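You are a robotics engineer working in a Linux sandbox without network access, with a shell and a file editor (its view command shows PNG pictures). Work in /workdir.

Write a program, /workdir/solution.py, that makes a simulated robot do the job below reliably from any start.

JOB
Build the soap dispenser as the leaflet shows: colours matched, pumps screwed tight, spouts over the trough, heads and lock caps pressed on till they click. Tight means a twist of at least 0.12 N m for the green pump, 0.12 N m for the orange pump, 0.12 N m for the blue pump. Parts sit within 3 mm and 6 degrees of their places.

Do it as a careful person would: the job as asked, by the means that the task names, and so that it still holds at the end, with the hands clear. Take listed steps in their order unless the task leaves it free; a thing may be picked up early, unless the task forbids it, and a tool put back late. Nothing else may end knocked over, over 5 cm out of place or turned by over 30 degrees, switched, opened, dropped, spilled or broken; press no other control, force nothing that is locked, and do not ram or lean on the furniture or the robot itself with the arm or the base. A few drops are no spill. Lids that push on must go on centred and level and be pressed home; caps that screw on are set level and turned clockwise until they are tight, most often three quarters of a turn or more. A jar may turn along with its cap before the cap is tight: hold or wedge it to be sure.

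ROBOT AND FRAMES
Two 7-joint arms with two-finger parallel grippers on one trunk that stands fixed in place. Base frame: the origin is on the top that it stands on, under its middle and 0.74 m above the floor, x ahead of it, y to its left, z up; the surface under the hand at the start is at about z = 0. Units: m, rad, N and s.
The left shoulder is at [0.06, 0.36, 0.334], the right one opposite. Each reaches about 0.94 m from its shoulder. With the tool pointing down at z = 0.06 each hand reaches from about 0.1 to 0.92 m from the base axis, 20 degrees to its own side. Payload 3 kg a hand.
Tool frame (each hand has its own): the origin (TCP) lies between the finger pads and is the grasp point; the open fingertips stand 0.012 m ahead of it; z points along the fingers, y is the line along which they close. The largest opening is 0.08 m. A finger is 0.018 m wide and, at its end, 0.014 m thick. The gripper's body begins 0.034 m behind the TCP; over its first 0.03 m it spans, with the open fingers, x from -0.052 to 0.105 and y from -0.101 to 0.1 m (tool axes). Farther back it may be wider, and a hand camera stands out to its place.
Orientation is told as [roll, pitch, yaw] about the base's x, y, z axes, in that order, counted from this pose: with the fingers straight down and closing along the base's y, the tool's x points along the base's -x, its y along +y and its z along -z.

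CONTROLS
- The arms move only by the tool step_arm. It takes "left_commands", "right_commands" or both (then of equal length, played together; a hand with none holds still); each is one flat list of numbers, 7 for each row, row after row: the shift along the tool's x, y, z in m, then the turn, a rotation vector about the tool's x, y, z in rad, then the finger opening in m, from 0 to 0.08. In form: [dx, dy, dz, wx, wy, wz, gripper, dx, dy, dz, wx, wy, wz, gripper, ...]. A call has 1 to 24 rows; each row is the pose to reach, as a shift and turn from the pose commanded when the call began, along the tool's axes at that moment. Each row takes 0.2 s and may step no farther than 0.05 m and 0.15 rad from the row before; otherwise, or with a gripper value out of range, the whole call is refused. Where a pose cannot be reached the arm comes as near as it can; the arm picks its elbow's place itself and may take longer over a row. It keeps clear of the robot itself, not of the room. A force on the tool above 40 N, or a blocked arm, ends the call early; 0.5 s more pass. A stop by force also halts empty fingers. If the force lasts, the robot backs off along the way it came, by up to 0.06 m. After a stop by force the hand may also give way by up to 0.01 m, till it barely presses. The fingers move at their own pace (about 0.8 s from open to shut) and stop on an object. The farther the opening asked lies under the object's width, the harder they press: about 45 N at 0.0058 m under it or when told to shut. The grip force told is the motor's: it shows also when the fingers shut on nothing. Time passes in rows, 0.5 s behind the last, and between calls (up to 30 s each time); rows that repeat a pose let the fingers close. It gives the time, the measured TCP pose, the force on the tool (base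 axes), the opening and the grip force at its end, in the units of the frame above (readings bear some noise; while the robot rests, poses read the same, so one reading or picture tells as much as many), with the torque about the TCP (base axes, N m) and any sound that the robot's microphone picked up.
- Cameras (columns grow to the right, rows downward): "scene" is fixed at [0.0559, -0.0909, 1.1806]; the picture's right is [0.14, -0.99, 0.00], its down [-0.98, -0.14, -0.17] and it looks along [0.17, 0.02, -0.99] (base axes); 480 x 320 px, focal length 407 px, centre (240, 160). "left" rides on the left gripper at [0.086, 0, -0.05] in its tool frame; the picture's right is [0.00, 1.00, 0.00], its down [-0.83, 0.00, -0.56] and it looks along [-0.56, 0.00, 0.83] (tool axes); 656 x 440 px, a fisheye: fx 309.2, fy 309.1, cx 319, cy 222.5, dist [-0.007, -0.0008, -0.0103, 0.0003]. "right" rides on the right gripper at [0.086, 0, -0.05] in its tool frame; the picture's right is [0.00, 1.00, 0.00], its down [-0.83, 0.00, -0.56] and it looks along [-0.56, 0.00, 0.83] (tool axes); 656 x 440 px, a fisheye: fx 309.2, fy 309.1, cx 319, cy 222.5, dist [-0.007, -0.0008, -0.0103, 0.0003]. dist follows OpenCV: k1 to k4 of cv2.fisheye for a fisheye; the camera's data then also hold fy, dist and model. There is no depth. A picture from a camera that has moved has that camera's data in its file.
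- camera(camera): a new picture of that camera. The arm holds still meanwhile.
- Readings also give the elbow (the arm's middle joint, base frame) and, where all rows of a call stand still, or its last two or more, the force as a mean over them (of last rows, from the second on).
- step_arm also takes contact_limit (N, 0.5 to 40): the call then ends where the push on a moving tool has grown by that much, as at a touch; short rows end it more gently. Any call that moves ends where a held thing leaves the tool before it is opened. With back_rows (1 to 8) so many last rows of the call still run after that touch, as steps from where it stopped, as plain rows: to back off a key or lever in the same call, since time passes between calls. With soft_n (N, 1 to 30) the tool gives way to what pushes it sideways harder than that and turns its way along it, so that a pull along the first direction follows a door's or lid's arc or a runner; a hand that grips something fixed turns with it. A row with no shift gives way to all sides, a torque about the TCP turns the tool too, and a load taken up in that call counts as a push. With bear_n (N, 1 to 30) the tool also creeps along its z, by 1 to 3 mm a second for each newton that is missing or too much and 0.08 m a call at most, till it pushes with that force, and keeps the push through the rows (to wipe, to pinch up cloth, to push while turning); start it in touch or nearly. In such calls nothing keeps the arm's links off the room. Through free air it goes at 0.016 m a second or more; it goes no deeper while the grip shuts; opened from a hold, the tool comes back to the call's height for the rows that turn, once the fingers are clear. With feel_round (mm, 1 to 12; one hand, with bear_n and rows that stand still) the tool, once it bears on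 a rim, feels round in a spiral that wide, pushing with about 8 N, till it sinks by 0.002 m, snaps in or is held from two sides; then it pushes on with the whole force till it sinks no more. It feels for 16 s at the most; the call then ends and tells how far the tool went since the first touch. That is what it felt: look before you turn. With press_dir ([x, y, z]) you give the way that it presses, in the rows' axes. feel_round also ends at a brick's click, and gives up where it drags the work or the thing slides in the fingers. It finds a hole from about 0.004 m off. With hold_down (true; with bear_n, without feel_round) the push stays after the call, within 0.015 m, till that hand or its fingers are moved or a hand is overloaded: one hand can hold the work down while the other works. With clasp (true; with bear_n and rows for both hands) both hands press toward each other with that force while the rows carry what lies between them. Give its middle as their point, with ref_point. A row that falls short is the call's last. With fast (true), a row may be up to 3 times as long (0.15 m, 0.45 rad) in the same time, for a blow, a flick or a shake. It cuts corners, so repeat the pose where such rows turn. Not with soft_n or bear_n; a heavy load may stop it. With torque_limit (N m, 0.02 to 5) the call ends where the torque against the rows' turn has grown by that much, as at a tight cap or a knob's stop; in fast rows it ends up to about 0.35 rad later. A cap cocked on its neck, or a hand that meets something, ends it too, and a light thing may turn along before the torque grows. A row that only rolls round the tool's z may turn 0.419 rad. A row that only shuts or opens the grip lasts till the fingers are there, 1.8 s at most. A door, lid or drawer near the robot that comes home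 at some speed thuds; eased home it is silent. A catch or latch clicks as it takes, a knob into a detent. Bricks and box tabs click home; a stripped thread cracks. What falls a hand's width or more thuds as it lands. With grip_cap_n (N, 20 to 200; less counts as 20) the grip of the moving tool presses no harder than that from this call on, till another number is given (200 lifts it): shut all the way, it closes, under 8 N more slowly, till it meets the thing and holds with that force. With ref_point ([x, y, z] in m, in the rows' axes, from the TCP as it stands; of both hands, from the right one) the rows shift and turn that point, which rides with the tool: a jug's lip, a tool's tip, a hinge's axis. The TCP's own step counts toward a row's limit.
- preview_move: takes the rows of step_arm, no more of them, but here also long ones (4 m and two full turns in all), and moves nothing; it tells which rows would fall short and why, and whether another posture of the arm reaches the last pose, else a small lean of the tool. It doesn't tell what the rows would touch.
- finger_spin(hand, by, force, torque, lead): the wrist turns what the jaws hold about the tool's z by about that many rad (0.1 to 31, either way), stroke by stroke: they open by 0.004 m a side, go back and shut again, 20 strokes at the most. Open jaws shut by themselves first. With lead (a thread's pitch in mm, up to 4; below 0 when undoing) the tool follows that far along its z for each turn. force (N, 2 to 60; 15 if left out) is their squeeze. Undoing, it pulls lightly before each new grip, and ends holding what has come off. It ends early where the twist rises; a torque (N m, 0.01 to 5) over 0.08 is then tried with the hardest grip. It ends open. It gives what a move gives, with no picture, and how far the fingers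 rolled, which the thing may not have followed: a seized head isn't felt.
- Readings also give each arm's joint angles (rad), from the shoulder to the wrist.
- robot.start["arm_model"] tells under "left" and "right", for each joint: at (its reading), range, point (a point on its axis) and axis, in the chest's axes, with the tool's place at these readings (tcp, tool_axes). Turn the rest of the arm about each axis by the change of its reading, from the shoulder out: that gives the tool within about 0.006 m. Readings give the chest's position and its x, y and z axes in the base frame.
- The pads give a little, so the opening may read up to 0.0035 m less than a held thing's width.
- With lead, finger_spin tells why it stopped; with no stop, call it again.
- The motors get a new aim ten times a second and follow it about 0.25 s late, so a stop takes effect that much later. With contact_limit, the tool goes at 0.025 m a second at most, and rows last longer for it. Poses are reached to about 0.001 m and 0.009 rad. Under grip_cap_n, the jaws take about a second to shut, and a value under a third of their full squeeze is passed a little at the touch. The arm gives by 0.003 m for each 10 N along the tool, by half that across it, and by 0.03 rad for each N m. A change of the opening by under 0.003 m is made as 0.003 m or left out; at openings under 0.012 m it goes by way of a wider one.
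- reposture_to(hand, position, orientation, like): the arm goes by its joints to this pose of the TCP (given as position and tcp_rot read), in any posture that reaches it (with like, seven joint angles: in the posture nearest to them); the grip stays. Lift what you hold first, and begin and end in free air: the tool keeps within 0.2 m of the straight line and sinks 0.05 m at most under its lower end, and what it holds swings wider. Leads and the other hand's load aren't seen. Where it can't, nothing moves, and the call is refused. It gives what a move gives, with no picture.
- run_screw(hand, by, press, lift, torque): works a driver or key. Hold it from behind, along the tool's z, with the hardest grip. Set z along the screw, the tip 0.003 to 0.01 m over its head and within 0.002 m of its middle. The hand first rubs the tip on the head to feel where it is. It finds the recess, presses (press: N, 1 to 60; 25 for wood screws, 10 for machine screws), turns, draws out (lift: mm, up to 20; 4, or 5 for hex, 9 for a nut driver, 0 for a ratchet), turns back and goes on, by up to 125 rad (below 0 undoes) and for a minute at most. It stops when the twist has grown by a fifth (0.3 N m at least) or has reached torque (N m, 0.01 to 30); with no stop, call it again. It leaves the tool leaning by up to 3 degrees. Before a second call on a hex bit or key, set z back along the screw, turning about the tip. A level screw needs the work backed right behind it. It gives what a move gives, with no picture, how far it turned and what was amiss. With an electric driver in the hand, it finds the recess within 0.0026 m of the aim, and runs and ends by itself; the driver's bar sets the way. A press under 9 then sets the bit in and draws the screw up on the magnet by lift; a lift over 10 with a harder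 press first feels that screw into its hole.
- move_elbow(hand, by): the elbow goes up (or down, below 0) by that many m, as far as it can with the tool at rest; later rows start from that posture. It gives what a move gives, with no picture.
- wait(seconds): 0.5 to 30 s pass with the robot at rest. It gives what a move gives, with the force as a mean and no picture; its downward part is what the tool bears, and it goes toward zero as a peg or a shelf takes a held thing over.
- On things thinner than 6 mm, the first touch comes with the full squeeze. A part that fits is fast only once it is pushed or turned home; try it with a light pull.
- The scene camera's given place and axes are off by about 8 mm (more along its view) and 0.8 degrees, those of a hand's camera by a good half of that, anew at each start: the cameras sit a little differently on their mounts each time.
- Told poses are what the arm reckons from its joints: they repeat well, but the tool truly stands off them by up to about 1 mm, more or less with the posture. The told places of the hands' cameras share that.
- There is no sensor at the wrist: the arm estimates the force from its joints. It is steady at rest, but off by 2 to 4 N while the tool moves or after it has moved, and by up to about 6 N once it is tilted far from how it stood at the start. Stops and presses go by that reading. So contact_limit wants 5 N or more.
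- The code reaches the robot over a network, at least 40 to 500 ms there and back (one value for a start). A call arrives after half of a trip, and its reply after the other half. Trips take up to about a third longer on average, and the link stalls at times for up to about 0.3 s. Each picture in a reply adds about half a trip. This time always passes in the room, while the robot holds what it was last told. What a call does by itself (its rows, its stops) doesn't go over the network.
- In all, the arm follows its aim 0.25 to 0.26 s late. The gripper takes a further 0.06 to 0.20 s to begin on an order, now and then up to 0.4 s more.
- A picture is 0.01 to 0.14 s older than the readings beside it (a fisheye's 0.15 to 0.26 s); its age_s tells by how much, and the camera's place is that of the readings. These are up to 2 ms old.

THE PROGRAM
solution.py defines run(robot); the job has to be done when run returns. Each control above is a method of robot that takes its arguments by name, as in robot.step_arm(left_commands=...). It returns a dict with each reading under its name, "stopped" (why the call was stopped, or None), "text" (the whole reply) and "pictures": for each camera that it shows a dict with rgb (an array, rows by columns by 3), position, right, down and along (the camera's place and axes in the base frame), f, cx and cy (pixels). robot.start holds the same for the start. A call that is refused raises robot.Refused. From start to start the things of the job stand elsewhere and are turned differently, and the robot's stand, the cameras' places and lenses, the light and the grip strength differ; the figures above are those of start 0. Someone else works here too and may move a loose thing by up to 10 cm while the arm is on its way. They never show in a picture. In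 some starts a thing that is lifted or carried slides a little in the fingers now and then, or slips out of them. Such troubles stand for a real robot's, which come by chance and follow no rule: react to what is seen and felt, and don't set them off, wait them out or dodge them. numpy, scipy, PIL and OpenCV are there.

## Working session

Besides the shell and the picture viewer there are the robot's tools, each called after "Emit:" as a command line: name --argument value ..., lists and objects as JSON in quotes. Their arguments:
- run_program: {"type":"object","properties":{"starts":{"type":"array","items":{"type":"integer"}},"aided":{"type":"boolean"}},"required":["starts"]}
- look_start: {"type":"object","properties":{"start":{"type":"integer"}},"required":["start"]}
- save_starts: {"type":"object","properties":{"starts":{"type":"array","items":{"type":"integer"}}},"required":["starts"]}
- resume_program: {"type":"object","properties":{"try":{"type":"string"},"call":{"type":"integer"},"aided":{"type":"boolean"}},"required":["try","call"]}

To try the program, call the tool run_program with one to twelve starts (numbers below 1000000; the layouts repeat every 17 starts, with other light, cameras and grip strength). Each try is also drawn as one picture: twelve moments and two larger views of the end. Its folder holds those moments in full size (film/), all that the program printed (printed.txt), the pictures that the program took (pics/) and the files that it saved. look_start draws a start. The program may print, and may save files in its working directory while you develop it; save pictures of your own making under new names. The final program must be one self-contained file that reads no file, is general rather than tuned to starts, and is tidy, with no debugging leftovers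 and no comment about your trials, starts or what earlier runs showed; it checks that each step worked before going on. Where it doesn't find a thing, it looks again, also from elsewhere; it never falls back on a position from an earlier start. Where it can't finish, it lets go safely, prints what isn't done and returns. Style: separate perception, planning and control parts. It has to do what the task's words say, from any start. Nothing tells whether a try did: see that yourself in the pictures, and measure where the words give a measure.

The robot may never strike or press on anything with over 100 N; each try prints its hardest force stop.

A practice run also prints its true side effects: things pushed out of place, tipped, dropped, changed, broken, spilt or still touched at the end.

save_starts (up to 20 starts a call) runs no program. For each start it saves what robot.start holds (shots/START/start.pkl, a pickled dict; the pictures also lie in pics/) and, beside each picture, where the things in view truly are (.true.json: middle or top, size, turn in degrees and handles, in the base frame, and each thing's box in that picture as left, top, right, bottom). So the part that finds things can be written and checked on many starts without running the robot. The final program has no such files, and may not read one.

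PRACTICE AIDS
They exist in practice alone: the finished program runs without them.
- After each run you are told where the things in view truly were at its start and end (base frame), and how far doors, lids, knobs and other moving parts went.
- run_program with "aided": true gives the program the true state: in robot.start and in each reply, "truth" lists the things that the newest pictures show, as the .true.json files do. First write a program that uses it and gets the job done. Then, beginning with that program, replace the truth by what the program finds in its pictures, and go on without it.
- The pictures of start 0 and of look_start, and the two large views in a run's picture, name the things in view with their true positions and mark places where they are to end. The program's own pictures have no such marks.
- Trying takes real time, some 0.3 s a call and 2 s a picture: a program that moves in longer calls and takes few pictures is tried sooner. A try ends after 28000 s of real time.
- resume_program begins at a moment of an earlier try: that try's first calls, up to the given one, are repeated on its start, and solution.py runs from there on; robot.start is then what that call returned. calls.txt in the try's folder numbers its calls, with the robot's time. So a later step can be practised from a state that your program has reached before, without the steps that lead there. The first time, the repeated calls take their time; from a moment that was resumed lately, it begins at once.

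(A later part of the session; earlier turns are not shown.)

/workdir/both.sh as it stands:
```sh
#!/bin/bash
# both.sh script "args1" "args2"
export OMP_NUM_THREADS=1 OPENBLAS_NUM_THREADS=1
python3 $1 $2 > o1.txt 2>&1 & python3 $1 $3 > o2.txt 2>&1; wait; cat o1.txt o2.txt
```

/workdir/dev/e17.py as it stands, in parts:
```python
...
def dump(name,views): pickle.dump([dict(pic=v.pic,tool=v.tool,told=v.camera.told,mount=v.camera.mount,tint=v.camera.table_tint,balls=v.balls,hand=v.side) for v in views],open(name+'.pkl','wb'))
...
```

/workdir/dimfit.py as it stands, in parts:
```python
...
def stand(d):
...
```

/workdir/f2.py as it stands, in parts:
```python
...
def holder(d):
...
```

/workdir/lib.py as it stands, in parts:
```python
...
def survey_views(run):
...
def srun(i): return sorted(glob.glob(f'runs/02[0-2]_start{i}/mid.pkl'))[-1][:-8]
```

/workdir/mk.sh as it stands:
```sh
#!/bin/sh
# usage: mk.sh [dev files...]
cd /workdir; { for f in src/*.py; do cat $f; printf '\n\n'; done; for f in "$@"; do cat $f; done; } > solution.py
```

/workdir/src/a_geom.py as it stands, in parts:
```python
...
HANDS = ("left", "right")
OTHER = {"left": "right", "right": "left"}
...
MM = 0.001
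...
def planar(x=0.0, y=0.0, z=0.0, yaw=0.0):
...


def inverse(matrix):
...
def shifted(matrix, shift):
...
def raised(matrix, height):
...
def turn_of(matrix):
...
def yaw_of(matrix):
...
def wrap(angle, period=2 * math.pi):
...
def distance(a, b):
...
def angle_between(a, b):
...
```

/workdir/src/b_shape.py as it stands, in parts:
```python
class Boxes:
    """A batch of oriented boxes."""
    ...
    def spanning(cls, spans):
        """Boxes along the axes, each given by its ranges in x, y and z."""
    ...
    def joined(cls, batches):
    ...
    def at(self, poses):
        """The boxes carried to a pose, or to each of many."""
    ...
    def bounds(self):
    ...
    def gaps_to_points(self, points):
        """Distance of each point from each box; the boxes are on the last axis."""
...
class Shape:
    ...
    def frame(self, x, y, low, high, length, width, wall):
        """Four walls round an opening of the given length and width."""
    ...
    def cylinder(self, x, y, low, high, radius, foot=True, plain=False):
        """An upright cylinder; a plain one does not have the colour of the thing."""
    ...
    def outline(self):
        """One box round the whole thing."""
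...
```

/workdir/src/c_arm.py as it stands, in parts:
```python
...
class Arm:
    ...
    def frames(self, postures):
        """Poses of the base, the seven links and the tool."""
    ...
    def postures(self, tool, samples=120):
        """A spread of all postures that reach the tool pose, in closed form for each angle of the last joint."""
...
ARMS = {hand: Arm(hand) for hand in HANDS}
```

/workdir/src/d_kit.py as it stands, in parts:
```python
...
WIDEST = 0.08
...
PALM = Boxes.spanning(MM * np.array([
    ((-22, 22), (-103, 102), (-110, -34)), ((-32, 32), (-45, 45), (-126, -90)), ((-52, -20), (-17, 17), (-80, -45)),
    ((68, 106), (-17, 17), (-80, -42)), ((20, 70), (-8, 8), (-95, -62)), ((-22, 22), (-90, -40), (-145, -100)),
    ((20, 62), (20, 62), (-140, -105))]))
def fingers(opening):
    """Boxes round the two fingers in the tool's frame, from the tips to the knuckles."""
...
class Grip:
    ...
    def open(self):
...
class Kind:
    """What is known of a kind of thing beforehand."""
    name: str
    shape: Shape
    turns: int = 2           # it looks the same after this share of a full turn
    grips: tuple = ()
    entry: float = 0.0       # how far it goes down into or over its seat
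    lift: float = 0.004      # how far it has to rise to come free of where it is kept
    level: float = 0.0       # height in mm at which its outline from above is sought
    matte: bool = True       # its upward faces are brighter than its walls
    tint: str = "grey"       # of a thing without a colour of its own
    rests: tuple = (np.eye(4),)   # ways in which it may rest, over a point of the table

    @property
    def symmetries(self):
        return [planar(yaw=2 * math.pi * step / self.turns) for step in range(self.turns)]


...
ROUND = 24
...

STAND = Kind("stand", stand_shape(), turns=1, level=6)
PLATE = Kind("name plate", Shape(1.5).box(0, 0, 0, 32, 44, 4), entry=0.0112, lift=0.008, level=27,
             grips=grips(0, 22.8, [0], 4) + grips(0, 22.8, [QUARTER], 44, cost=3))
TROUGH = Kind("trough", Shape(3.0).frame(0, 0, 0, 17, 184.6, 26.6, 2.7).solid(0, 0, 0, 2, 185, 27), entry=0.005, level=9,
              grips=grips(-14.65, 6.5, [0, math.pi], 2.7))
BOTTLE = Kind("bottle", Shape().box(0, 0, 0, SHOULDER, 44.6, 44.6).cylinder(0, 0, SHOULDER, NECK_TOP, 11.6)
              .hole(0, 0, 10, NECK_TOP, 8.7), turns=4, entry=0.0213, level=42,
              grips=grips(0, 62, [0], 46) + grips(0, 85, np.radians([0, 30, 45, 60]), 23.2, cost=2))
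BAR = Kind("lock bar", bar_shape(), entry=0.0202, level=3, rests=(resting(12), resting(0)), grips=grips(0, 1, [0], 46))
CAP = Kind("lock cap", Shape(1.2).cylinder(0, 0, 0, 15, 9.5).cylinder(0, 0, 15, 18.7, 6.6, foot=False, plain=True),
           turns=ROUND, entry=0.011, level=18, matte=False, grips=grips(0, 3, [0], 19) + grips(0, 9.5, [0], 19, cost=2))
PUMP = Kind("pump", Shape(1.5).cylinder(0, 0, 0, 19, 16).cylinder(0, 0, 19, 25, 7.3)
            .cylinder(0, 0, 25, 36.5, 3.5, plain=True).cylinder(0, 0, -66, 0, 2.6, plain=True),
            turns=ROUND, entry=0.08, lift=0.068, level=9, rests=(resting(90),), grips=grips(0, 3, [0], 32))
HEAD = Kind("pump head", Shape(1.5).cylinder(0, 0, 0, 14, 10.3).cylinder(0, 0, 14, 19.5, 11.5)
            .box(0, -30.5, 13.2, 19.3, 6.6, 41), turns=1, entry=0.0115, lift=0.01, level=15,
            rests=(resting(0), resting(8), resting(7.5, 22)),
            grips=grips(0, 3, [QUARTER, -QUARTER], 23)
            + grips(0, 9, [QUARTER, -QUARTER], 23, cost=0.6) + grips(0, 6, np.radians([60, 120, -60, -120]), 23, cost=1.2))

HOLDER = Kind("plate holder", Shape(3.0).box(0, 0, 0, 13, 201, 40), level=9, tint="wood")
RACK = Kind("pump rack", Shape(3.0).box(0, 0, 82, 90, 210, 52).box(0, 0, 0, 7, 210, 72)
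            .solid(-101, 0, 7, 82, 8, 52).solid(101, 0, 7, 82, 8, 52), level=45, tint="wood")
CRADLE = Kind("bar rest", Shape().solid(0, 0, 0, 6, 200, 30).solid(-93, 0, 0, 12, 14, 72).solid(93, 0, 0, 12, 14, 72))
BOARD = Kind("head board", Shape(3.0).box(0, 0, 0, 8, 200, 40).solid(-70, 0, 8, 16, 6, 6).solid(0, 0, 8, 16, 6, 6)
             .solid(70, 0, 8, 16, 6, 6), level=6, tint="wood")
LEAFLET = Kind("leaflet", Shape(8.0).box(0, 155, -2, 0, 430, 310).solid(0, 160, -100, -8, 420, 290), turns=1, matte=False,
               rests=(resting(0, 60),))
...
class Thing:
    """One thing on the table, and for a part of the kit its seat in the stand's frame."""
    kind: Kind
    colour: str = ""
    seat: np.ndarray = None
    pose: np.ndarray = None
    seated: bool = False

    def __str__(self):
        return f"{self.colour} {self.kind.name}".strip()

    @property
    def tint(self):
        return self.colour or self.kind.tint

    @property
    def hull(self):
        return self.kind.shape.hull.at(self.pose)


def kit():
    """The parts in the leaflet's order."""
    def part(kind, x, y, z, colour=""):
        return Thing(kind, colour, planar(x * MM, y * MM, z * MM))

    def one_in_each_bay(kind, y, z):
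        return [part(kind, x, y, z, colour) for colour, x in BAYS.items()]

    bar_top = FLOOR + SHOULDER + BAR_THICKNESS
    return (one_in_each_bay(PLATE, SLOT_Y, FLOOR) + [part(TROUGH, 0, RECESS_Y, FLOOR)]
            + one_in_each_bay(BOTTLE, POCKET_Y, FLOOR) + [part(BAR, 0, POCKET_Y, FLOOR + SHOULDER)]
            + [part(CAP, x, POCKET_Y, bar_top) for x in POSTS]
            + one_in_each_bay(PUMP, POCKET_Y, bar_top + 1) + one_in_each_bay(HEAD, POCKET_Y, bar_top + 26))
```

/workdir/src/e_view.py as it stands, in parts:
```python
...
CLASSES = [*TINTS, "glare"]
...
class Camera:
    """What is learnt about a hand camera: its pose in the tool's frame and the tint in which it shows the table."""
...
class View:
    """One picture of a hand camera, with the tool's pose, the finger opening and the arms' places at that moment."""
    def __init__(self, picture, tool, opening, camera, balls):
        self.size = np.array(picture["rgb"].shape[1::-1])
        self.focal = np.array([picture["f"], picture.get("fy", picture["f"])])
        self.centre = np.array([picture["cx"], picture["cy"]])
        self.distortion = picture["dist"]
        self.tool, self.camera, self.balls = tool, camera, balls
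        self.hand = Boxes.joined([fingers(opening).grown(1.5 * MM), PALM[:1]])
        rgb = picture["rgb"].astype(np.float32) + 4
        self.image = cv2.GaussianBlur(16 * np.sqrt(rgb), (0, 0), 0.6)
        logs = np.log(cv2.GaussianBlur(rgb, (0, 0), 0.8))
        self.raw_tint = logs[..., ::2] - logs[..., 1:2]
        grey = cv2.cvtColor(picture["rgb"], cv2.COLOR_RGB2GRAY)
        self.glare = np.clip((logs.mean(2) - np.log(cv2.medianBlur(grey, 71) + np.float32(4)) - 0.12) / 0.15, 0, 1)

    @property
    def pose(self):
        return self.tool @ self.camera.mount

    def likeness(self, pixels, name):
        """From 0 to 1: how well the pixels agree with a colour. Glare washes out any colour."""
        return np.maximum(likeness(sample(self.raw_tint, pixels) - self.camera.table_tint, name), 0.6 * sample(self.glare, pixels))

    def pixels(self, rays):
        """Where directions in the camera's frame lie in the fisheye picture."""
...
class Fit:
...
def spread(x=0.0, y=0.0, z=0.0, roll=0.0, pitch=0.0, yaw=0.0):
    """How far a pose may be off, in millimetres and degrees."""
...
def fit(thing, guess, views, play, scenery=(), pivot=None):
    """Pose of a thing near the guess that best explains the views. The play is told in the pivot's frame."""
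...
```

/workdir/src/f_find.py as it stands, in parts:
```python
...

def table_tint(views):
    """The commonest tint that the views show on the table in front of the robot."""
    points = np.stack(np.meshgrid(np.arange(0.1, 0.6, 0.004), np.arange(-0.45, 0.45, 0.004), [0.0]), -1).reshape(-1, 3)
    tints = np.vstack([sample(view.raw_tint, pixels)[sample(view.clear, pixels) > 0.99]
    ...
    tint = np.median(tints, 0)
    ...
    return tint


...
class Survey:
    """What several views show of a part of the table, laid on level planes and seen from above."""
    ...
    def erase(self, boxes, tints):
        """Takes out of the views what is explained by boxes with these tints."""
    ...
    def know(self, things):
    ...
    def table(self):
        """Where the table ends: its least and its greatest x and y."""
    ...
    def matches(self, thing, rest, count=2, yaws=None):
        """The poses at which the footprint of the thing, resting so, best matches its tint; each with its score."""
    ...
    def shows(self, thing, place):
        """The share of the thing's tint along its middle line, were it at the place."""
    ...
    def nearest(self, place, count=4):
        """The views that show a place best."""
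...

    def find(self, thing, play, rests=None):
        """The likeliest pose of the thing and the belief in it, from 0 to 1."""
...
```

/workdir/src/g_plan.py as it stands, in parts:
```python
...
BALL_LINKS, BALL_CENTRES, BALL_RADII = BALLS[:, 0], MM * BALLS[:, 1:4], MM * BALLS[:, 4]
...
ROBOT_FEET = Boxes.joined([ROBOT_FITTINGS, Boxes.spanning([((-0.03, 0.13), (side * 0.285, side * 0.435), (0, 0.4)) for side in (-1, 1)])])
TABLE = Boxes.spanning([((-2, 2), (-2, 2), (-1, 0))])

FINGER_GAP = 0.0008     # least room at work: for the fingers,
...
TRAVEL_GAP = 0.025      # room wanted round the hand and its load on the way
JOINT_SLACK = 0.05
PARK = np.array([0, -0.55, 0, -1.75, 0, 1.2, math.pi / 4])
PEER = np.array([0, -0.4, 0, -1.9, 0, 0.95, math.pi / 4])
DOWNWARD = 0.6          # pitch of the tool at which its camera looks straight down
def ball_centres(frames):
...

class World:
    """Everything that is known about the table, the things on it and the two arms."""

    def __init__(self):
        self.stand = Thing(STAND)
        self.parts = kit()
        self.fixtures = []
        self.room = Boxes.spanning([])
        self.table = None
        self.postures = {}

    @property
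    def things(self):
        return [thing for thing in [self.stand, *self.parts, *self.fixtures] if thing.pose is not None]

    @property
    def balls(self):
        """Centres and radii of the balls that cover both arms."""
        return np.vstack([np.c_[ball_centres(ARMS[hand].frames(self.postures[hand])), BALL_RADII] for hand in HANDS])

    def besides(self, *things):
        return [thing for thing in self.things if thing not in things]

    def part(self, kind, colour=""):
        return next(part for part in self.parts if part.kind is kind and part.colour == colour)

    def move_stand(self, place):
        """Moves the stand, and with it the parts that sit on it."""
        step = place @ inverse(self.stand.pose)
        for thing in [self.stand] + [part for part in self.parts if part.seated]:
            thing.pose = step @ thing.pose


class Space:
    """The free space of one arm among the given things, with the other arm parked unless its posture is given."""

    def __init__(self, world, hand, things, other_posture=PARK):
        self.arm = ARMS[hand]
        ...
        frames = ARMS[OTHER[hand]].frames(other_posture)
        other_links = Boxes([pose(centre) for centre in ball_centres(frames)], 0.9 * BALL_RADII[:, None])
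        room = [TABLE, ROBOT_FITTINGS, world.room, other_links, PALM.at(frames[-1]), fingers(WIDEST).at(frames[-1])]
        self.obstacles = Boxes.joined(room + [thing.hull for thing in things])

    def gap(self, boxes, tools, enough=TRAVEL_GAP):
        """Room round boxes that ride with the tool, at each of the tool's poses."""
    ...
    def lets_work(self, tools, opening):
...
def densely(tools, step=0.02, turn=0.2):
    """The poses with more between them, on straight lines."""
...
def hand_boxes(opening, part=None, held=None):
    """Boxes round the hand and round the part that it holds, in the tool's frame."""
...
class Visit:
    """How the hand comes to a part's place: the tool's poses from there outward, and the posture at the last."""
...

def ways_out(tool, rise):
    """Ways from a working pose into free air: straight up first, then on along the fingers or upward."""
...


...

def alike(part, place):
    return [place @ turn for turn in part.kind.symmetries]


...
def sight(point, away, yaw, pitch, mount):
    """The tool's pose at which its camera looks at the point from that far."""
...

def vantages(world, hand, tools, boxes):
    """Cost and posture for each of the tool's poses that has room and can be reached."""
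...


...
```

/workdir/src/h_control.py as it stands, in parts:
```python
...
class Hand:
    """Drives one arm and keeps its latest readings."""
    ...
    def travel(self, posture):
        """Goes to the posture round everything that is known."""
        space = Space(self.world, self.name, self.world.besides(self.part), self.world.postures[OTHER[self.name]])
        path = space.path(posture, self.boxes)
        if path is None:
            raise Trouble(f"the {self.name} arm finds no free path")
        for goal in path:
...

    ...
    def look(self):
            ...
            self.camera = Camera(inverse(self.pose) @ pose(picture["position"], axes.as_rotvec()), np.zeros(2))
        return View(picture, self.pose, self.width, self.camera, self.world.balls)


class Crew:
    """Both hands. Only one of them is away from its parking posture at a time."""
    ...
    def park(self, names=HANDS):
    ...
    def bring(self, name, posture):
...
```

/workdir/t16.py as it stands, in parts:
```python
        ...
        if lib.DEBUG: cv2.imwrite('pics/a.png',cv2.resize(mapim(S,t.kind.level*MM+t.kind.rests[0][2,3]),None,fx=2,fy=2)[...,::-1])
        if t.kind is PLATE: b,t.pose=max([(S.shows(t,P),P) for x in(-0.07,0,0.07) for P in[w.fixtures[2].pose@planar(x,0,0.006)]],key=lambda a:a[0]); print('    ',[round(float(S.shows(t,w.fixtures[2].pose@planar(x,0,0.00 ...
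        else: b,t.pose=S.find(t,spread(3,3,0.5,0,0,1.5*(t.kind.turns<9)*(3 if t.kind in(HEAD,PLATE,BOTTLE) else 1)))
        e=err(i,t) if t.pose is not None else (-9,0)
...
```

View /workdir/pics/a.png

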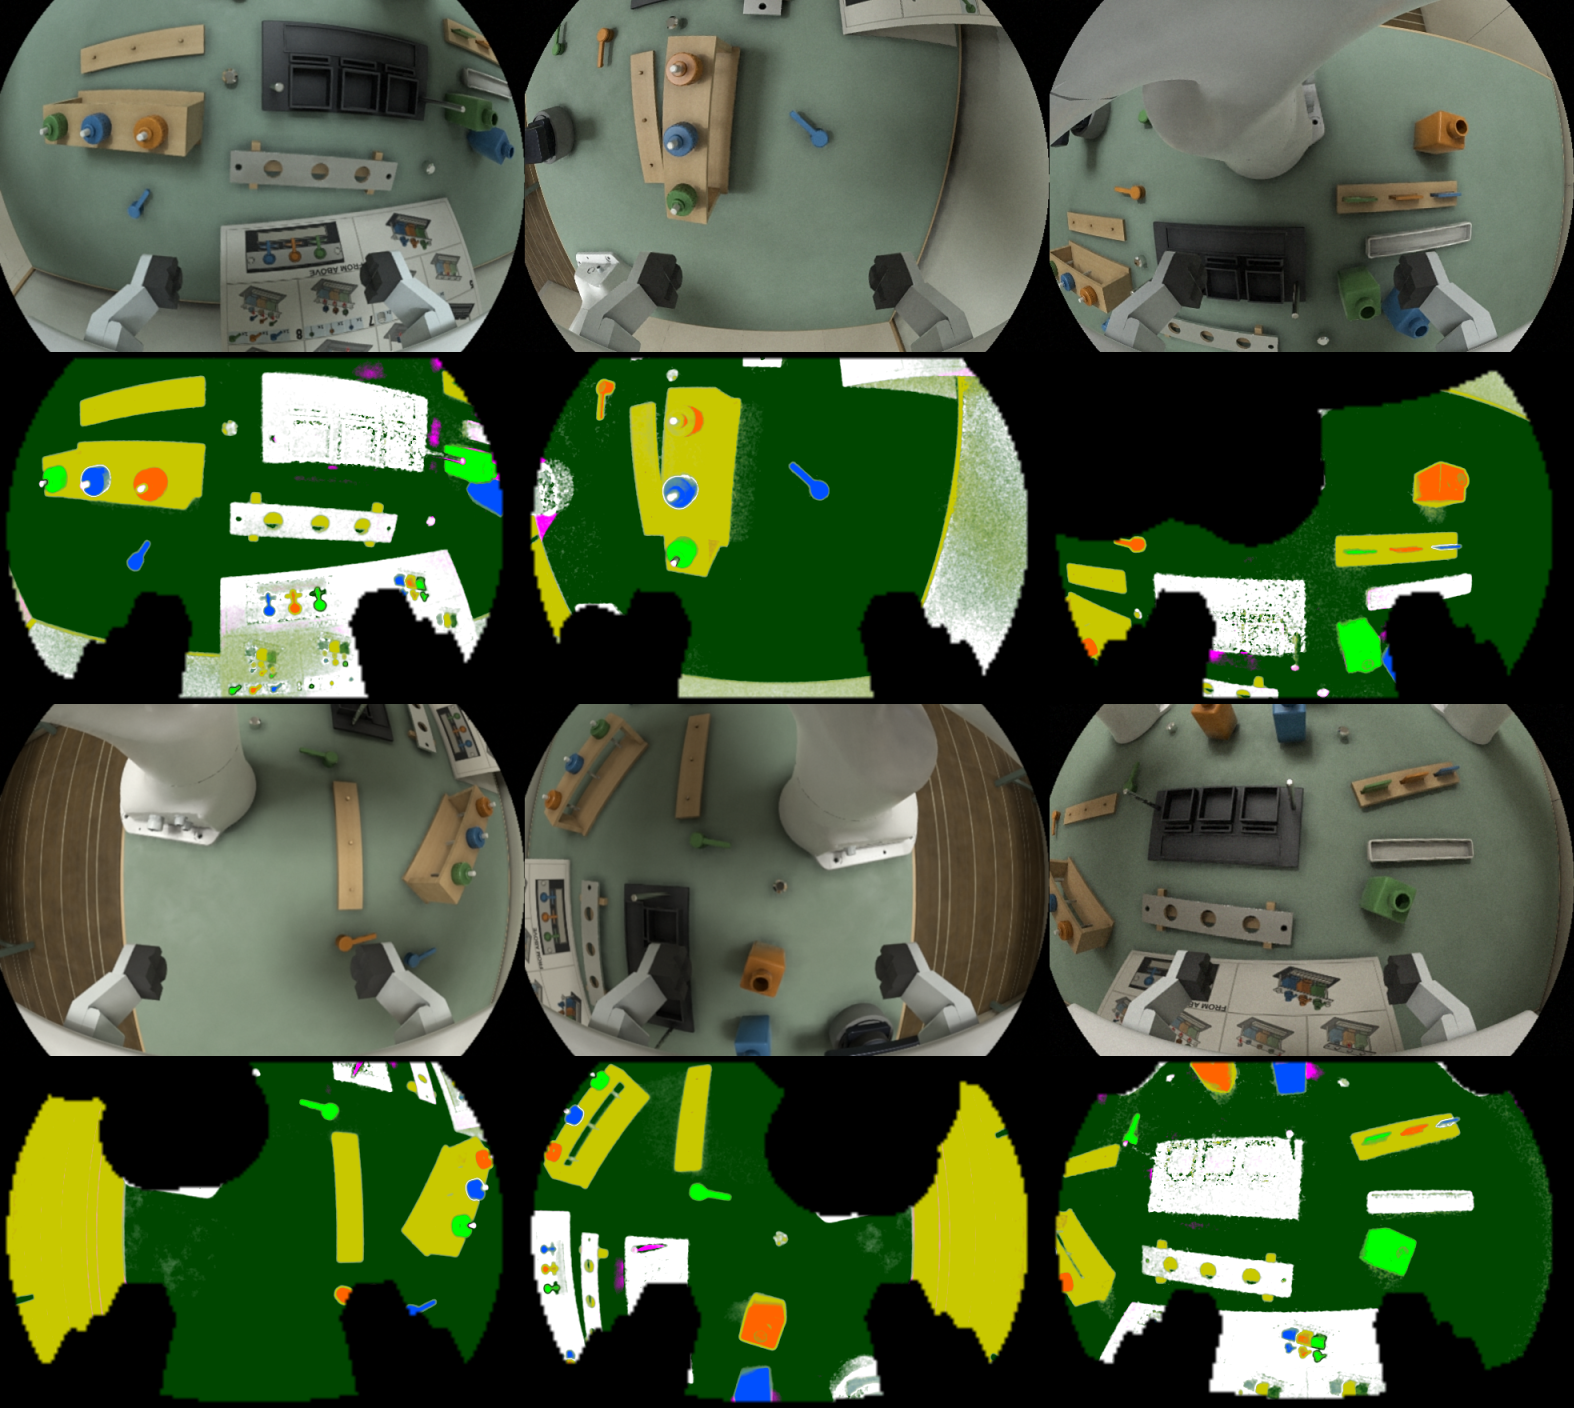

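```bash
cd /workdir && python3 - <<'E'
s=open('src/e_view.py').read()
old=s[s.index('        grey = cv2.cvtColor'):s.index('    @property\n    def pose')]
new='''        usual = cv2.medianBlur(cv2.cvtColor(picture["rgb"], cv2.COLOR_RGB2GRAY), 71)
        usual = np.log(np.maximum(usual, np.percentile(usual, 75), dtype=np.float32) + 4)
        self.glare = np.clip((logs[..., 1] - usual - 0.15) / 0.15, 0, 1)

'''
s=s.replace(old,new); open('src/e_view.py','w').write(s)
s=open('t16.py').read()
s=s.replace("        else: b,t.pose=S.find(","""        elif t.kind is HOLDER:
            b,P=max(S.matches(t,np.eye(4)),key=lambda m:sum(S.shows(p,m[1]@planar(x,0,0.006)) for p in of(PLATE) for x in(-0.07,0,0.07))); f=fit(t,P,S.nearest(P),spread(3,3,0.5,0,0,1.5),S.known); b,t.pose=f.support,f.pose
        else: b,t.pose=S.find(""").replace("; print('    ',[round(float(S.shows(t,w.fixtures[2].pose@planar(x,0,0.006))),2) for x in(-0.07,0,0.07)],end='')","")
open('t16.py','w').write(s)
E
./both.sh t16.py "0 1 2 3 cap" "4 5 7 8 cap" | cut -c1-330
```

```text
      lock cap 0.27 0.77 477 [260.92  46.45   1.23] yaw 0.00 tilt 0.00
      lock cap 0.27 0.63 540 [  96.39 -141.25    0.94] yaw 0.00 tilt 0.00
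      lock cap 0.27 0.63 540 [  96.39 -141.25    0.94] yaw 0.00 tilt 0.00
0 [-0.08 -0.94] [0.75 0.64] 26s bar 0.65 gbott 0.40 obott 0.38 bbott 0.42 gpump 0.51 opump 0.47 bpump 0.46 trou 0.73 rack 0.53 hold 0.85 boar 0.74 gplat 0.68 oplat 0.95 bplat 0.68 ghead 0.61 ohead 0.57 bhead 0.29 cap 0.20 cap 0.17 !249/0
      lock cap 0.28 0.77 510 [397.74 454.74   0.86] yaw 0.00 tilt 0.00
      lock cap 0.26 0.78 457 [275.54 133.38   0.46] yaw 0.00 tilt 0.00
      lock cap 0.26 0.78 457 [275.54 133.38   0.46] yaw 0.00 tilt 0.00
1 [-0.1275 -0.49  ] [0.6975 1.0475] 25s bar 0.73 gbott 0.43 obott 0.24 bbott 0.47 gpump 0.49 opump 0.27 bpump 0.36 trou 0.72 rack 0.48 hold 0.87 boar 0.61 gplat 0.89 oplat 0.98 bplat 0.73 ghead 0.25 ohead 0.55 bhead 0.64 cap 0.21 cap 0.20 !344/0
      lock cap 0.41 0.74 502 [128.09 147.45   1.  ] yaw 0.00 tilt 0.00
      lock cap 0.4 0.73 534 [175.64 -58.47   1.55] yaw 0.00 tilt 0.00
      lock cap 0.4 0.73 534 [175.64 -58.47   1.55] yaw 0.00 tilt 0.00
2 [-0.0825 -0.8425] [0.7475 0.74  ] 27s bar 0.73 gbott 0.30 obott 0.48 bbott 0.34 gpump 0.49 opump 0.44 bpump 0.41 trou 0.60 rack 0.40 hold 0.65 boar 0.71 gplat 0.86 oplat 0.94 bplat 0.74 ghead 0.54 ohead 0.52 bhead 0.72 cap 0.31 cap 0.29 !211/0
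      lock cap 0.51 0.69 520 [ 183.26 -335.73    1.25] yaw 0.00 tilt 0.00
      lock cap 0.35 0.63 457 [336.2   10.08   0.68] yaw 0.00 tilt 0.00
3 [-0.085 -0.95 ] [0.7475 0.54  ] 24s bar 0.60 !3/1 gbott 0.50 obott 0.20 bbott 0.30 gpump 0.46 opump 0.52 !3/0 bpump 0.39 !3/0 trou 0.63 rack 0.68 hold 0.79 boar 0.65 gplat 0.82 oplat 0.84 bplat 0.82 ghead 0.55 ohead 0.29 bhead 0.58 cap 0.35 !378/0 cap 0.22
      lock cap 0.23 0.78 515 [173.64  72.98   1.38] yaw 0.00 tilt 0.00
      lock cap 0.13 0.77 462 [ 130.22 -242.62    0.33] yaw 0.00 tilt 0.00
4 [-0.085 -0.94 ] [0.7475 0.64  ] 27s bar 0.61 gbott 0.46 obott 0.30 bbott 0.53 gpump 0.54 opump 0.45 bpump 0.49 trou 0.74 rack 0.48 hold 0.83 boar 0.72 gplat 0.84 oplat 0.93 bplat 0.77 ghead 0.55 ohead 0.43 bhead 0.70 cap 0.18 !319/0 cap 0.10
      lock cap 0.26 0.78 500 [159.82  87.87   1.09] yaw 0.00 tilt 0.00
      lock cap 0.25 0.75 505 [ 394.33 -214.88    0.78] yaw 0.00 tilt 0.00
      lock cap 0.25 0.75 505 [ 394.33 -214.88    0.78] yaw 0.00 tilt 0.00
5 [-0.0825 -0.84  ] [0.7475 0.74  ] 25s bar 0.64 gbott 0.44 obott 0.39 bbott 0.41 gpump 0.47 opump 0.49 bpump 0.41 trou 0.70 rack 0.55 hold 0.84 boar 0.55 gplat 0.88 oplat 0.95 bplat 0.77 ghead 0.61 ohead 0.58 bhead 0.62 cap 0.20 cap 0.19 !383/0
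      lock cap 0.38 0.63 552 [ 362.26 -283.21    1.12] yaw 0.00 tilt 0.00
      lock cap 0.35 0.64 562 [ 334.02 -219.31    0.98] yaw 0.00 tilt 0.00
      lock cap 0.35 0.64 562 [ 334.02 -219.31    0.98] yaw 0.00 tilt 0.00
7 [-0.085  -0.8925] [0.7475 0.69  ] 27s bar 0.64 gbott 0.33 !1/-4 obott 0.30 bbott 0.34 !3/2 gpump 0.59 opump 0.45 bpump 0.51 trou 0.44 rack 0.53 hold 0.58 boar 0.62 gplat 0.80 oplat 0.97 bplat 0.53 !3/1 ghead 0.35 ohead 0.21 bhead 0.38 cap 0.24 cap 0.22 !70/0
      lock cap 0.4 0.75 421 [105.95  -2.85   0.22] yaw 0.00 tilt 0.00
      lock cap 0.35 0.81 515 [ 391.63 -358.92    1.2 ] yaw 0.00 tilt 0.00
      lock cap 0.35 0.81 515 [ 391.63 -358.92    1.2 ] yaw 0.00 tilt 0.00
8 [-0.0825 -0.95  ] [0.7475 0.54  ] 25s bar 0.61 gbott 0.42 obott 0.37 bbott 0.53 gpump 0.57 opump 0.61 bpump 0.51 trou 0.82 rack 0.64 hold 0.94 boar 0.73 gplat 0.86 oplat 0.98 bplat 0.84 ghead 0.52 ohead 0.44 bhead 0.70 cap 0.30 !456/0 cap 0.28
```

```bash
cd /workdir && python3 - <<'E'
s=open('src/d_kit.py').read()
s=s.replace('.cylinder(0, 0, 0, 15, 9.5).cylinder(0, 0, 15, 18.7, 6.6,','.cylinder(0, 0, 0, 16, 9.5).cylinder(0, 0, 16, 19.8, 6.6,')
s=s.replace('''    rests: tuple = (np.eye(4),)   # ways in which it may rest, over a point of the table
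''','''    rests: tuple = (np.eye(4),)   # ways in which it may rest, over a point of the table
    twins: tuple = (0.0,)    # turns after which its outline from above may be mistaken for itself
''')
s=s.replace('turns=1, level=6)','turns=1, level=6, twins=(0, math.pi))').replace('entry=0.0213, level=42,','entry=0.0213, level=42, twins=(0, 0.5, -0.5),')
s=s.replace('''    """One thing on the table, and for a part of the kit its seat in the stand's frame."""''','''    """One thing on the table, what it rests on, and for a part of the kit its seat in the stand's frame."""''')
s=s.replace('''    seated: bool = False

''','''    on: "Thing" = None

''')
s=s.replace('''    @property
    def tint(self):''','''    @property
    def seated(self):
        return self.on is not None and self.on.kind is STAND

    @property
    def tint(self):''')
s=s.replace('POCKET_Y, bar_top + 1)','POCKET_Y, bar_top + 2)').replace('bar_top + 26))','bar_top + 28.5))')
s=s.replace('''HOLDER = Kind(''','''HOLDER_SLOTS = [planar(x, 0, 0.006) for x in (-0.07, 0, 0.07)]
HOLDER = Kind(''')
s+='''

class World:
    """Everything that is known about the table, the things on it and the two arms."""

    def __init__(self):
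        self.parts = kit()
        self.fixtures = [Thing(kind) for kind in (STAND, LEAFLET, RACK, HOLDER, BOARD, CRADLE)]
        self.stand, self.leaflet, self.rack, self.holder, self.board, self.cradle = self.fixtures
        self.table = None
        self.room = None
        self.postures = {}

    @property
    def things(self):
        return [thing for thing in self.fixtures + self.parts if thing.pose is not None]

    def besides(self, *things):
        return [thing for thing in self.things if thing not in things]

    def of_kind(self, kind):
        return [thing for thing in self.fixtures + self.parts if thing.kind is kind]

    def part(self, kind, colour=""):
        return next(part for part in self.of_kind(kind) if part.colour == colour)

    def goal(self, part):
        return self.stand.pose @ part.seat

    def move(self, thing, place):
        """Moves a thing, and with it whatever rests on it."""
        for rider in self.parts:
            if rider.on is thing and thing.pose is not None:
                rider.pose = place @ inverse(thing.pose) @ rider.pose
        thing.pose = place
'''
open('src/d_kit.py','w').write(s)

s=open('src/g_plan.py').read()
old=s[s.index('class World:'):s.index('class Space:')]
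s=s.replace(old,'''def arm_balls(postures):
    """Centres and radii of the balls that cover both arms."""
    return np.vstack([np.c_[ball_centres(ARMS[hand].frames(postures[hand])), BALL_RADII] for hand in HANDS])


def walls(ahead, left):
    return Boxes.spanning([((ahead, 2), (-2, 2), (0, 2)), ((-2, 2), (left, 2), (0, 2))])


def blanket(height, beyond=-2):
    """A layer that stands for whatever may be on the table."""
    return Boxes.spanning([((beyond, 2), (-2, 2), (-1, height))])


''')
s=s.replace('TABLE = Boxes.spanning([((-2, 2), (-2, 2), (-1, 0))])\n','')
s=s.replace('''    """The free space of one arm among the given things, with the other arm parked unless its posture is given."""

    def __init__(self, world, hand, things, other_posture=PARK):''','''    """The free space of one arm among the given things, above the given height and beside the other arm."""

    def __init__(self, world, hand, things, above=0.0, other_posture=PARK):''')
s=s.replace('0.9 * BALL_RADII[:, None])','0.9 * BALL_RADII[:, None] + 0.008)').replace('room = [TABLE, ROBOT','room = [blanket(above), ROBOT')
s=s.replace('''JOINT_SLACK = 0.05
''','''JOINT_SLACK = 0.05
CLUTTER = 0.11          # height of the things that anybody may have moved
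''')
old=s[s.index('def ways_out('):s.index('def alike(')]
new='''def ways_out(tool, rise, boxes):
    """Ways from a working pose into free air, with their costs: straight up, on along the fingers, over the clutter."""
    clear = raised(tool, rise + 0.006)
    back = -tool[:3, 2]
    steps = ((0.04, 0), (0, 0.04), (0.07, 0), (0.1, 0), (0.14, 0), (0.02, 0))
    for index, (along, up) in enumerate(steps):
        bend = shifted(clear, along * back + (0, 0, up))
        lacking = max(0, CLUTTER + TRAVEL_GAP - boxes.at(bend).bounds()[0][:, 2].min())
        for rest in sorted({lacking, lacking + 0.04, lacking / 2, 0}):
            yield 0.02 * index + 4 * abs(rest - lacking), [tool, clear, bend, raised(bend, rest)]


def visit(space, part, places, held, opening, rise):
    """The best visit to one of the places, for a part that lies at held in the tool's frame."""
    loaded = hand_boxes(opening, part, held)
    outer = Boxes.joined([loaded, fingers(WIDEST)])
    load = part.kind.shape.hull.at(held)
    best = None
    for place in places:
        tool = place @ inverse(held)
        if not space.lets_work([tool], opening) or not space.course([tool], loaded):
            continue
        crowding = 25 * (0.015 - space.gap(PALM, [tool], 0.015)[0]) + 100 * (0.003 - space.gap(fingers(opening), [tool], 0.003)[0])
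        costs, ways = zip(*ways_out(tool, rise, outer))
        rooms = space.gap(outer, [way[-1] for way in ways])
        costs = costs + 40 * (TRAVEL_GAP - rooms) + crowding
        for index in np.argsort(costs):
            tools = ways[index]
            if best and costs[index] > best.cost:
                break
            if rooms[index] > 0.008 and space.lets_work(densely(tools, 0.01), opening):
                course = space.gap(load, densely(tools[1:], 0.01)[1:], 0.003).min() > 0.001 and space.course(tools, loaded)
                if course:
                    if not best or costs[index] + course[0] < best.cost:
                        best = Visit(place, tools, course[1][-1], costs[index] + course[0])
                    break
    return best


'''
s=s.replace(old,new)
old=s[s.index('def vantages('):]
new='''def vantages(world, mounts, point, distances, count):
    """Hands and postures that show the point from as many different sides as possible, in a handy order."""
    boxes, options = hand_boxes(WIDEST), []
    for hand, mount in mounts.items():
        space = Space(world, hand, world.things, CLUTTER + 0.015)
        for yaw, pitch in itertools.product(np.radians(np.arange(-135, 181, 45)), (0, DOWNWARD)):
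            for away in distances:
                tool = sight(point, away, yaw, pitch, mount)
                course = space.gap(boxes, [tool])[0] >= TRAVEL_GAP and space.course([tool], boxes)
                if course:
                    options.append((course[0] + 3 * away, hand, course[1][-1], tool @ mount))
                    break
    chosen = []
    while options and len(chosen) < count:
        novelty = [min([angle_between(eye, other[3]) + 4 * distance(eye, other[3]) for other in chosen], default=0) - cost
                   for cost, _, _, eye in options]
        chosen.append(options.pop(np.argmax(novelty)))
    return [(hand, posture) for _, hand, posture, _ in sorted(chosen, key=lambda option: (option[1], option[2][6]))]
'''
s=s.replace(old,new)
open('src/g_plan.py','w').write(s)

s=open('src/h_control.py').read()
s=s.replace('''        space = Space(self.world, self.name, self.world.besides(self.part), self.world.postures[OTHER[self.name]])
        path = space.path(posture, self.boxes)
        if path is None:
''','''        for above in (CLUTTER, 0):
            space = Space(self.world, self.name, self.world.besides(self.part), above, self.world.postures[OTHER[self.name]])
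            path = space.path(posture, self.boxes)
            if path:
                break
        else:
''').replace('self.world.balls','arm_balls(self.world.postures)').replace('round everything that is known.','round everything that is known, and over the clutter if it can.')
open('src/h_control.py','w').write(s)

s=open('src/f_find.py').read()
old=s[s.index('    def find(self'):]
new='''    def fit(self, thing, place):
        return fit(thing, place, self.nearest(place), play_of(thing, 3), self.known, upright(place))

    def find(self, thing):
        """The likeliest fit of the thing anywhere in the survey, or None."""
        matches = [match for rest in thing.kind.rests for match in self.matches(thing, rest, 3)]
        belief, best = 0.0, None
        for score, place in sorted(matches, key=lambda match: -match[0]):
            for twin in thing.kind.twins if score > belief else ():
                found = self.fit(thing, upright(place) @ planar(yaw=twin) @ inverse(upright(place)) @ place)
                if score * found.support > belief:
                    belief, best = score * found.support, found
        return best


def upright(place):
    return planar(*place[:3, 3], yaw_of(place))


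def play_of(thing, shift):
    """How far a thing that rests somewhere may be off, if its middle may be off by that many millimetres."""
    length = thing.kind.shape.outline.halves.max() / MM
    return spread(shift, shift, 0.5, 0, 0, 0 if thing.kind.turns == ROUND else math.degrees(shift / length) + 0.2)


def survey_of(world, views):
    """A survey of the table without the robot and the leaflet."""
    survey = Survey(views, world.table[0] + 0.01, world.table[1] - 0.01)
    survey.erase(ROBOT_FEET, ["grey", "glare"])
    if world.leaflet.pose is not None:
        survey.erase(world.leaflet.hull, CLASSES[1:])
        survey.known.append(world.leaflet)
    return survey


def find_leaflet(world, views):
    """The leaflet leans at the back of the table and faces the robot."""
    matches = survey_of(world, views).matches(world.leaflet, LEAFLET.rests[0], 1, np.radians(np.arange(-160, -20, 2)))
    for _, place in matches:
        return fit(world.leaflet, place, views, spread(10, 6, 1, 1, 0.2, 1.5), [], upright(place)).pose
    return None


def find_again(world, survey, thing):
    """Where a thing is now: at its last known place if the views bear that out, or else where it matches best."""
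    if thing.kind is PLATE and world.holder.pose is not None:
        slot = max((world.holder.pose @ slot for slot in HOLDER_SLOTS), key=lambda slot: survey.shows(thing, slot))
        if survey.shows(thing, slot) > 0.3:
            return Fit(slot, 1.0, 0)
    if thing.kind is HOLDER and thing.pose is None:
        def plates_in(strip):
            return sum(survey.shows(plate, strip @ slot) for plate in world.of_kind(PLATE) for slot in HOLDER_SLOTS)

        strips = [place for _, place in survey.matches(thing, np.eye(4))]
        return survey.fit(thing, max(strips, key=plates_in)) if strips else None
    options = [] if thing.pose is None else [survey.fit(thing, thing.pose)]
    if not options or options[0].support < SURE:
        options.append(survey.find(thing))
    return max(filter(None, options), key=lambda found: found.support, default=None)


def carrier_of(world, part):
    """The fixture on which a part that is not yet seated rests, if any."""
    carrier = {PLATE: world.holder, PUMP: world.rack, HEAD: world.board, BAR: world.cradle}.get(part.kind)
    if carrier and carrier.pose is not None and part.pose[2, 3] > 4 * MM:
        return carrier if carrier.kind.shape.outline.at(carrier.pose).gaps_to_points(part.pose[None, :3, 3]).min() < 5 * MM else None
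    return None


def locate(world, views):
    """Finds all that is not seated, big things first. Returns the things about which the views leave doubt."""
    survey, doubtful = survey_of(world, views), []
    for kind in (STAND, BAR, BOTTLE, PUMP, TROUGH, RACK, HOLDER, BOARD, PLATE, HEAD, CAP):
        for thing in world.of_kind(kind):
            if thing.seated:
                continue
            found = find_again(world, survey, thing)
            if found is None or found.support < SURE:
                doubtful.append(thing)
            if found:
                world.move(thing, found.pose)
                survey.know([thing] + [part for part in world.parts if part.seated and kind is STAND])
    bar = world.part(BAR)
    if not bar.seated and bar.pose is not None and bar.pose[2, 3] > 6 * MM:
        world.cradle.pose = planar(*bar.pose[:2, 3], 0, yaw_of(bar.pose))
    for part in world.parts:
        if not part.seated and part.pose is not None:
            part.on = carrier_of(world, part)
    return doubtful
'''
s=s.replace(old,new)
s=s.replace('def table_tint(views):','''SURE = 0.45     # support from which a fit is believed


def table_tint(views):''')
open('src/f_find.py','w').write(s)
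E
cat > src/i_scout.py <<'E'
# ======================================================================================
# The job: getting to know the room and the things
# ======================================================================================

class Scout:
    """Takes the pictures that tell where the room and the things are."""

    def __init__(self, world, crew):
        self.world, self.crew = world, crew

    def views_from(self, stations):
        views = []
        for name, posture in stations:
            try:
                views.append(self.crew.bring(name, posture).look())
            except Trouble as trouble:
                print(f"a view is left out: {trouble}")
        return views

    def views_of(self, point, distances, count, hands=None):
        mounts = {hand.name: hand.camera.mount for hand in hands or self.crew}
        return self.views_from(vantages(self.world, mounts, point, distances, count))

    def overview(self):
        return self.views_from([(name, posture) for name in HANDS for posture in (PEER, PARK)])

    def learn_room(self):
        """Raises the hands and finds the table, the walls and the leaflet from above."""
        world = self.world
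        ahead, left = np.max([hand.pose[:2, 3] for hand in self.crew], 0) + 0.13
        world.room = Boxes.joined([blanket(0.28, beyond=0.42), walls(max(0.75, ahead), max(0.5, left))])
        for hand in self.crew:
            hand.move(raised(hand.aim, 0.1))
        self.crew.park()
        views = self.overview()
        for hand in self.crew:
            hand.camera.table_tint = table_tint([view for view in views if view.camera is hand.camera])
        world.table = Survey(views).table()
        world.leaflet.pose = find_leaflet(world, views)
        if world.leaflet.pose is not None:
            world.room = walls(*world.table[1])
        return views

    def calibrate(self, views):
        """Learns how each camera truly sits on its hand, from views all round the stand."""
        world = self.world
        for hand in self.crew:
            for _ in range(3):
                matches = survey_of(world, views).matches(world.stand, np.eye(4), 1)
                if matches:
                    place = matches[0][1]
                    around = self.views_of(place[:3, 3] + (0, 0, 0.02), (0.27, 0.35), 8, [hand])
                    trials = [calibrate(world.stand, place @ planar(yaw=twin), around, [world.leaflet])
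                              for twin in STAND.twins if around]
                    found, mount = max(trials, key=lambda trial: trial[0].support, default=(Fit(place, 0, 0), None))
                    if found.support > 0.65:
                        hand.camera.mount = mount
                        break
                views = self.overview()
            else:
                print(f"the {hand.name} camera stays as it was told")

    def survey(self):
        """Finds everything anew. Looks closer at what is in doubt, and elsewhere for what is missing."""
        world = self.world
        views = self.overview()
        if world.stand.pose is None:
            world.stand.pose = getattr(survey_of(world, views).find(world.stand), "pose", None)
        middle = np.mean(world.table, 0)[1] if world.stand.pose is None else world.stand.pose[1, 3]
        views += self.sweep((0.13, 0.42), middle + np.array([-0.39, -0.13, 0.13, 0.39]))
        doubtful = locate(world, views)
        for sweep in (((0.02, 0.28, 0.55), (-0.52, -0.26, 0, 0.26, 0.52)), ((0.15, 0.4), (-0.65, -0.2, 0.2, 0.65))):
            if not doubtful:
                break
            for thing in doubtful:
                if thing.pose is not None:
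                    views += self.views_of(thing.pose[:3, 3], (0.27, 0.35), 2)
            if any(thing.pose is None for thing in doubtful):
                views += self.sweep(sweep[0], middle + np.array(sweep[1]))
            doubtful = locate(world, views)
        return doubtful

    def sweep(self, xs, ys):
        mounts = {hand.name: hand.camera.mount for hand in self.crew}
        stations = [station for x in xs for y in ys for station in vantages(self.world, mounts, (x, y, 0), (0.35,), 1)]
        return self.views_from(sorted(stations, key=lambda station: (station[0], station[1][0])))
E
cat > dev/hook.py <<'E'
import pickle,time
np.set_printoptions(precision=3,suppress=True,linewidth=170)
def show(T): return f'{(T[:3,3]*1000).round(1)} {np.degrees(turn_of(T)).round(1)}'
_vi=View.__init__
def _vi2(s,picture,*a): _vi(s,picture,*a); s.pic={k:picture[k] for k in('rgb','f','fy','cx','cy','dist')}; s.opening=a[1]
View.__init__=_vi2
_lk=Hand.look
def _lk2(s): v=_lk(s); v.side=s.name; return v
Hand.look=_lk2
def vdict(v): return dict(pic=v.pic,tool=v.tool,mount=v.camera.mount,tint=v.camera.table_tint,balls=v.balls,hand=v.side,opening=v.opening)
def wdict(w): return dict(table=w.table,things=[(t.pose,None if t.on is None else w.fixtures.index(t.on)) for t in w.fixtures+w.parts])
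_loc=locate; NL=[0]
def locate(w,views):
    before=wdict(w); d=_loc(w,views); NL[0]+=1
    pickle.dump(dict(views=[vdict(v) for v in views],before=before,after=wdict(w)),open(f'locate{NL[0]}.pkl','wb'))
    print('locate',len(views),'doubt',[str(t) for t in d]); return d
_cal=calibrate
def calibrate(t,g,V,sc):
    f,M=_cal(t,g,V,sc)
    if f.support>0.5: print('cal',len(V),round(f.support,2),show(inverse(V[0].camera.mount)@M))
    return f,M
E
cat > dev/e18.py <<'E'
def run(robot):
    w=World(); C=Crew(robot,w); S=Scout(w,C); S.calibrate(S.learn_room()); S.survey(); C.park()
E
cat >> lib.py <<'E'
def set_world(w,d):
    w.table=d['table']; w.room=walls(*w.table[1]); w.postures={h:PARK for h in HANDS}
    for t,(P,on) in zip(w.fixtures+w.parts,d['things']): t.pose=P; t.on=None if on is None else w.fixtures[on]
    return w
def mkviews(L):
    cams={}; V=[]
    for d in L:
        v=View(d['pic'],d['tool'],d.get('opening',0.08),cams.setdefault(d['hand'],Camera(d['mount'],d['tint'])),d['balls']); v.rgb=d['pic']['rgb']; v.side=d['hand']; V.append(v)
    return V
def wdict(w): return dict(table=w.table,things=[(t.pose,None if t.on is None else w.fixtures.index(t.on)) for t in w.fixtures+w.parts])
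Ls=pickle.load(open('/workdir/layouts.pkl','rb'))
def err(i,t):
    o=[]
    if t.pose is None: return (999,0)
    for k,c,P in Ls[i%17]:
        if k==t.kind.name and c==t.colour:
            D=inverse(P)@t.pose; o.append((np.linalg.norm(D[:3,3])*1000,0 if t.kind.turns==ROUND else np.degrees(wrap(yaw_of(D),2*math.pi/t.kind.turns))))
    return min(o) if o else (-1,0)
def errs(i,w): return ' '.join(f'{t}!{e[0]:.0f}/{e[1]:.0f}' for t in w.fixtures+w.parts for e in[err(i,t)] if e[0]>2.5 or abs(e[1])>2.5)
E
cat > t16.py <<'E'
from lib import *
for i in map(int,sys.argv[1:]):
    V=survey_views(srun(i)); w=World(); t0=time.time(); w.table=Survey(V['high']).table(); w.leaflet.pose=find_leaflet(w,V['high'])
    d=locate(w,V['high']+V['mid']); t1=time.time(); e=errs(i,w); d2=locate(w,V['high']+V['mid'])
    print(i,f'{t1-t0:.0f}s {time.time()-t1:.0f}s',e,'doubt',[str(t) for t in d],'|',errs(i,w),[str(t) for t in d2],sum(p.on is not None for p in w.parts),flush=True); pickle.dump(wdict(w),open(f'found{i}.pkl','wb'))
E
./both.sh t16.py "0 1 2 3" "4 5 7 8"
```

```text
0 32s 4s lock cap!249/0 doubt [] | green name plate!3/-0 orange name plate!3/-0 blue name plate!3/-0 lock cap!249/0 [] 8
1 32s 4s lock cap!344/0 doubt [] | lock cap!344/0 [] 7
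2 32s 3s lock cap!211/0 doubt [] | green name plate!3/-0 orange name plate!3/-0 blue name plate!3/-0 lock cap!211/0 [] 7
3 29s 4s stand!3/-0 lock bar!3/1 lock cap!378/0 orange pump!3/0 blue pump!3/0 doubt ['orange bottle'] | stand!3/-0 lock bar!3/1 lock cap!378/0 orange pump!3/0 blue pump!3/0 ['orange bottle'] 7
4 32s 5s lock cap!319/0 doubt ['orange bottle'] | lock cap!319/0 orange pump head!1/-3 ['orange bottle'] 7
5 30s 4s lock cap!383/0 doubt [] | green name plate!3/0 orange name plate!3/0 blue name plate!3/0 lock cap!383/0 [] 8
7 33s 5s blue name plate!3/1 green bottle!1/-4 orange bottle!3/11 blue bottle!3/2 lock cap!69/0 doubt ['green bottle', 'orange bottle'] | blue name plate!3/1 green bottle!1/-4 orange bottle!3/11 blue bottle!3/1 lock cap!69/0 ['green bottle', 'orange bottle'] 7
8 28s 3s lock cap!456/0 doubt [] | lock cap!456/0 [] 7
```

```bash
cd /workdir && ./mk.sh dev/hook.py dev/e18.py; python3 -c "import solution"
```

```text
(no output)
```

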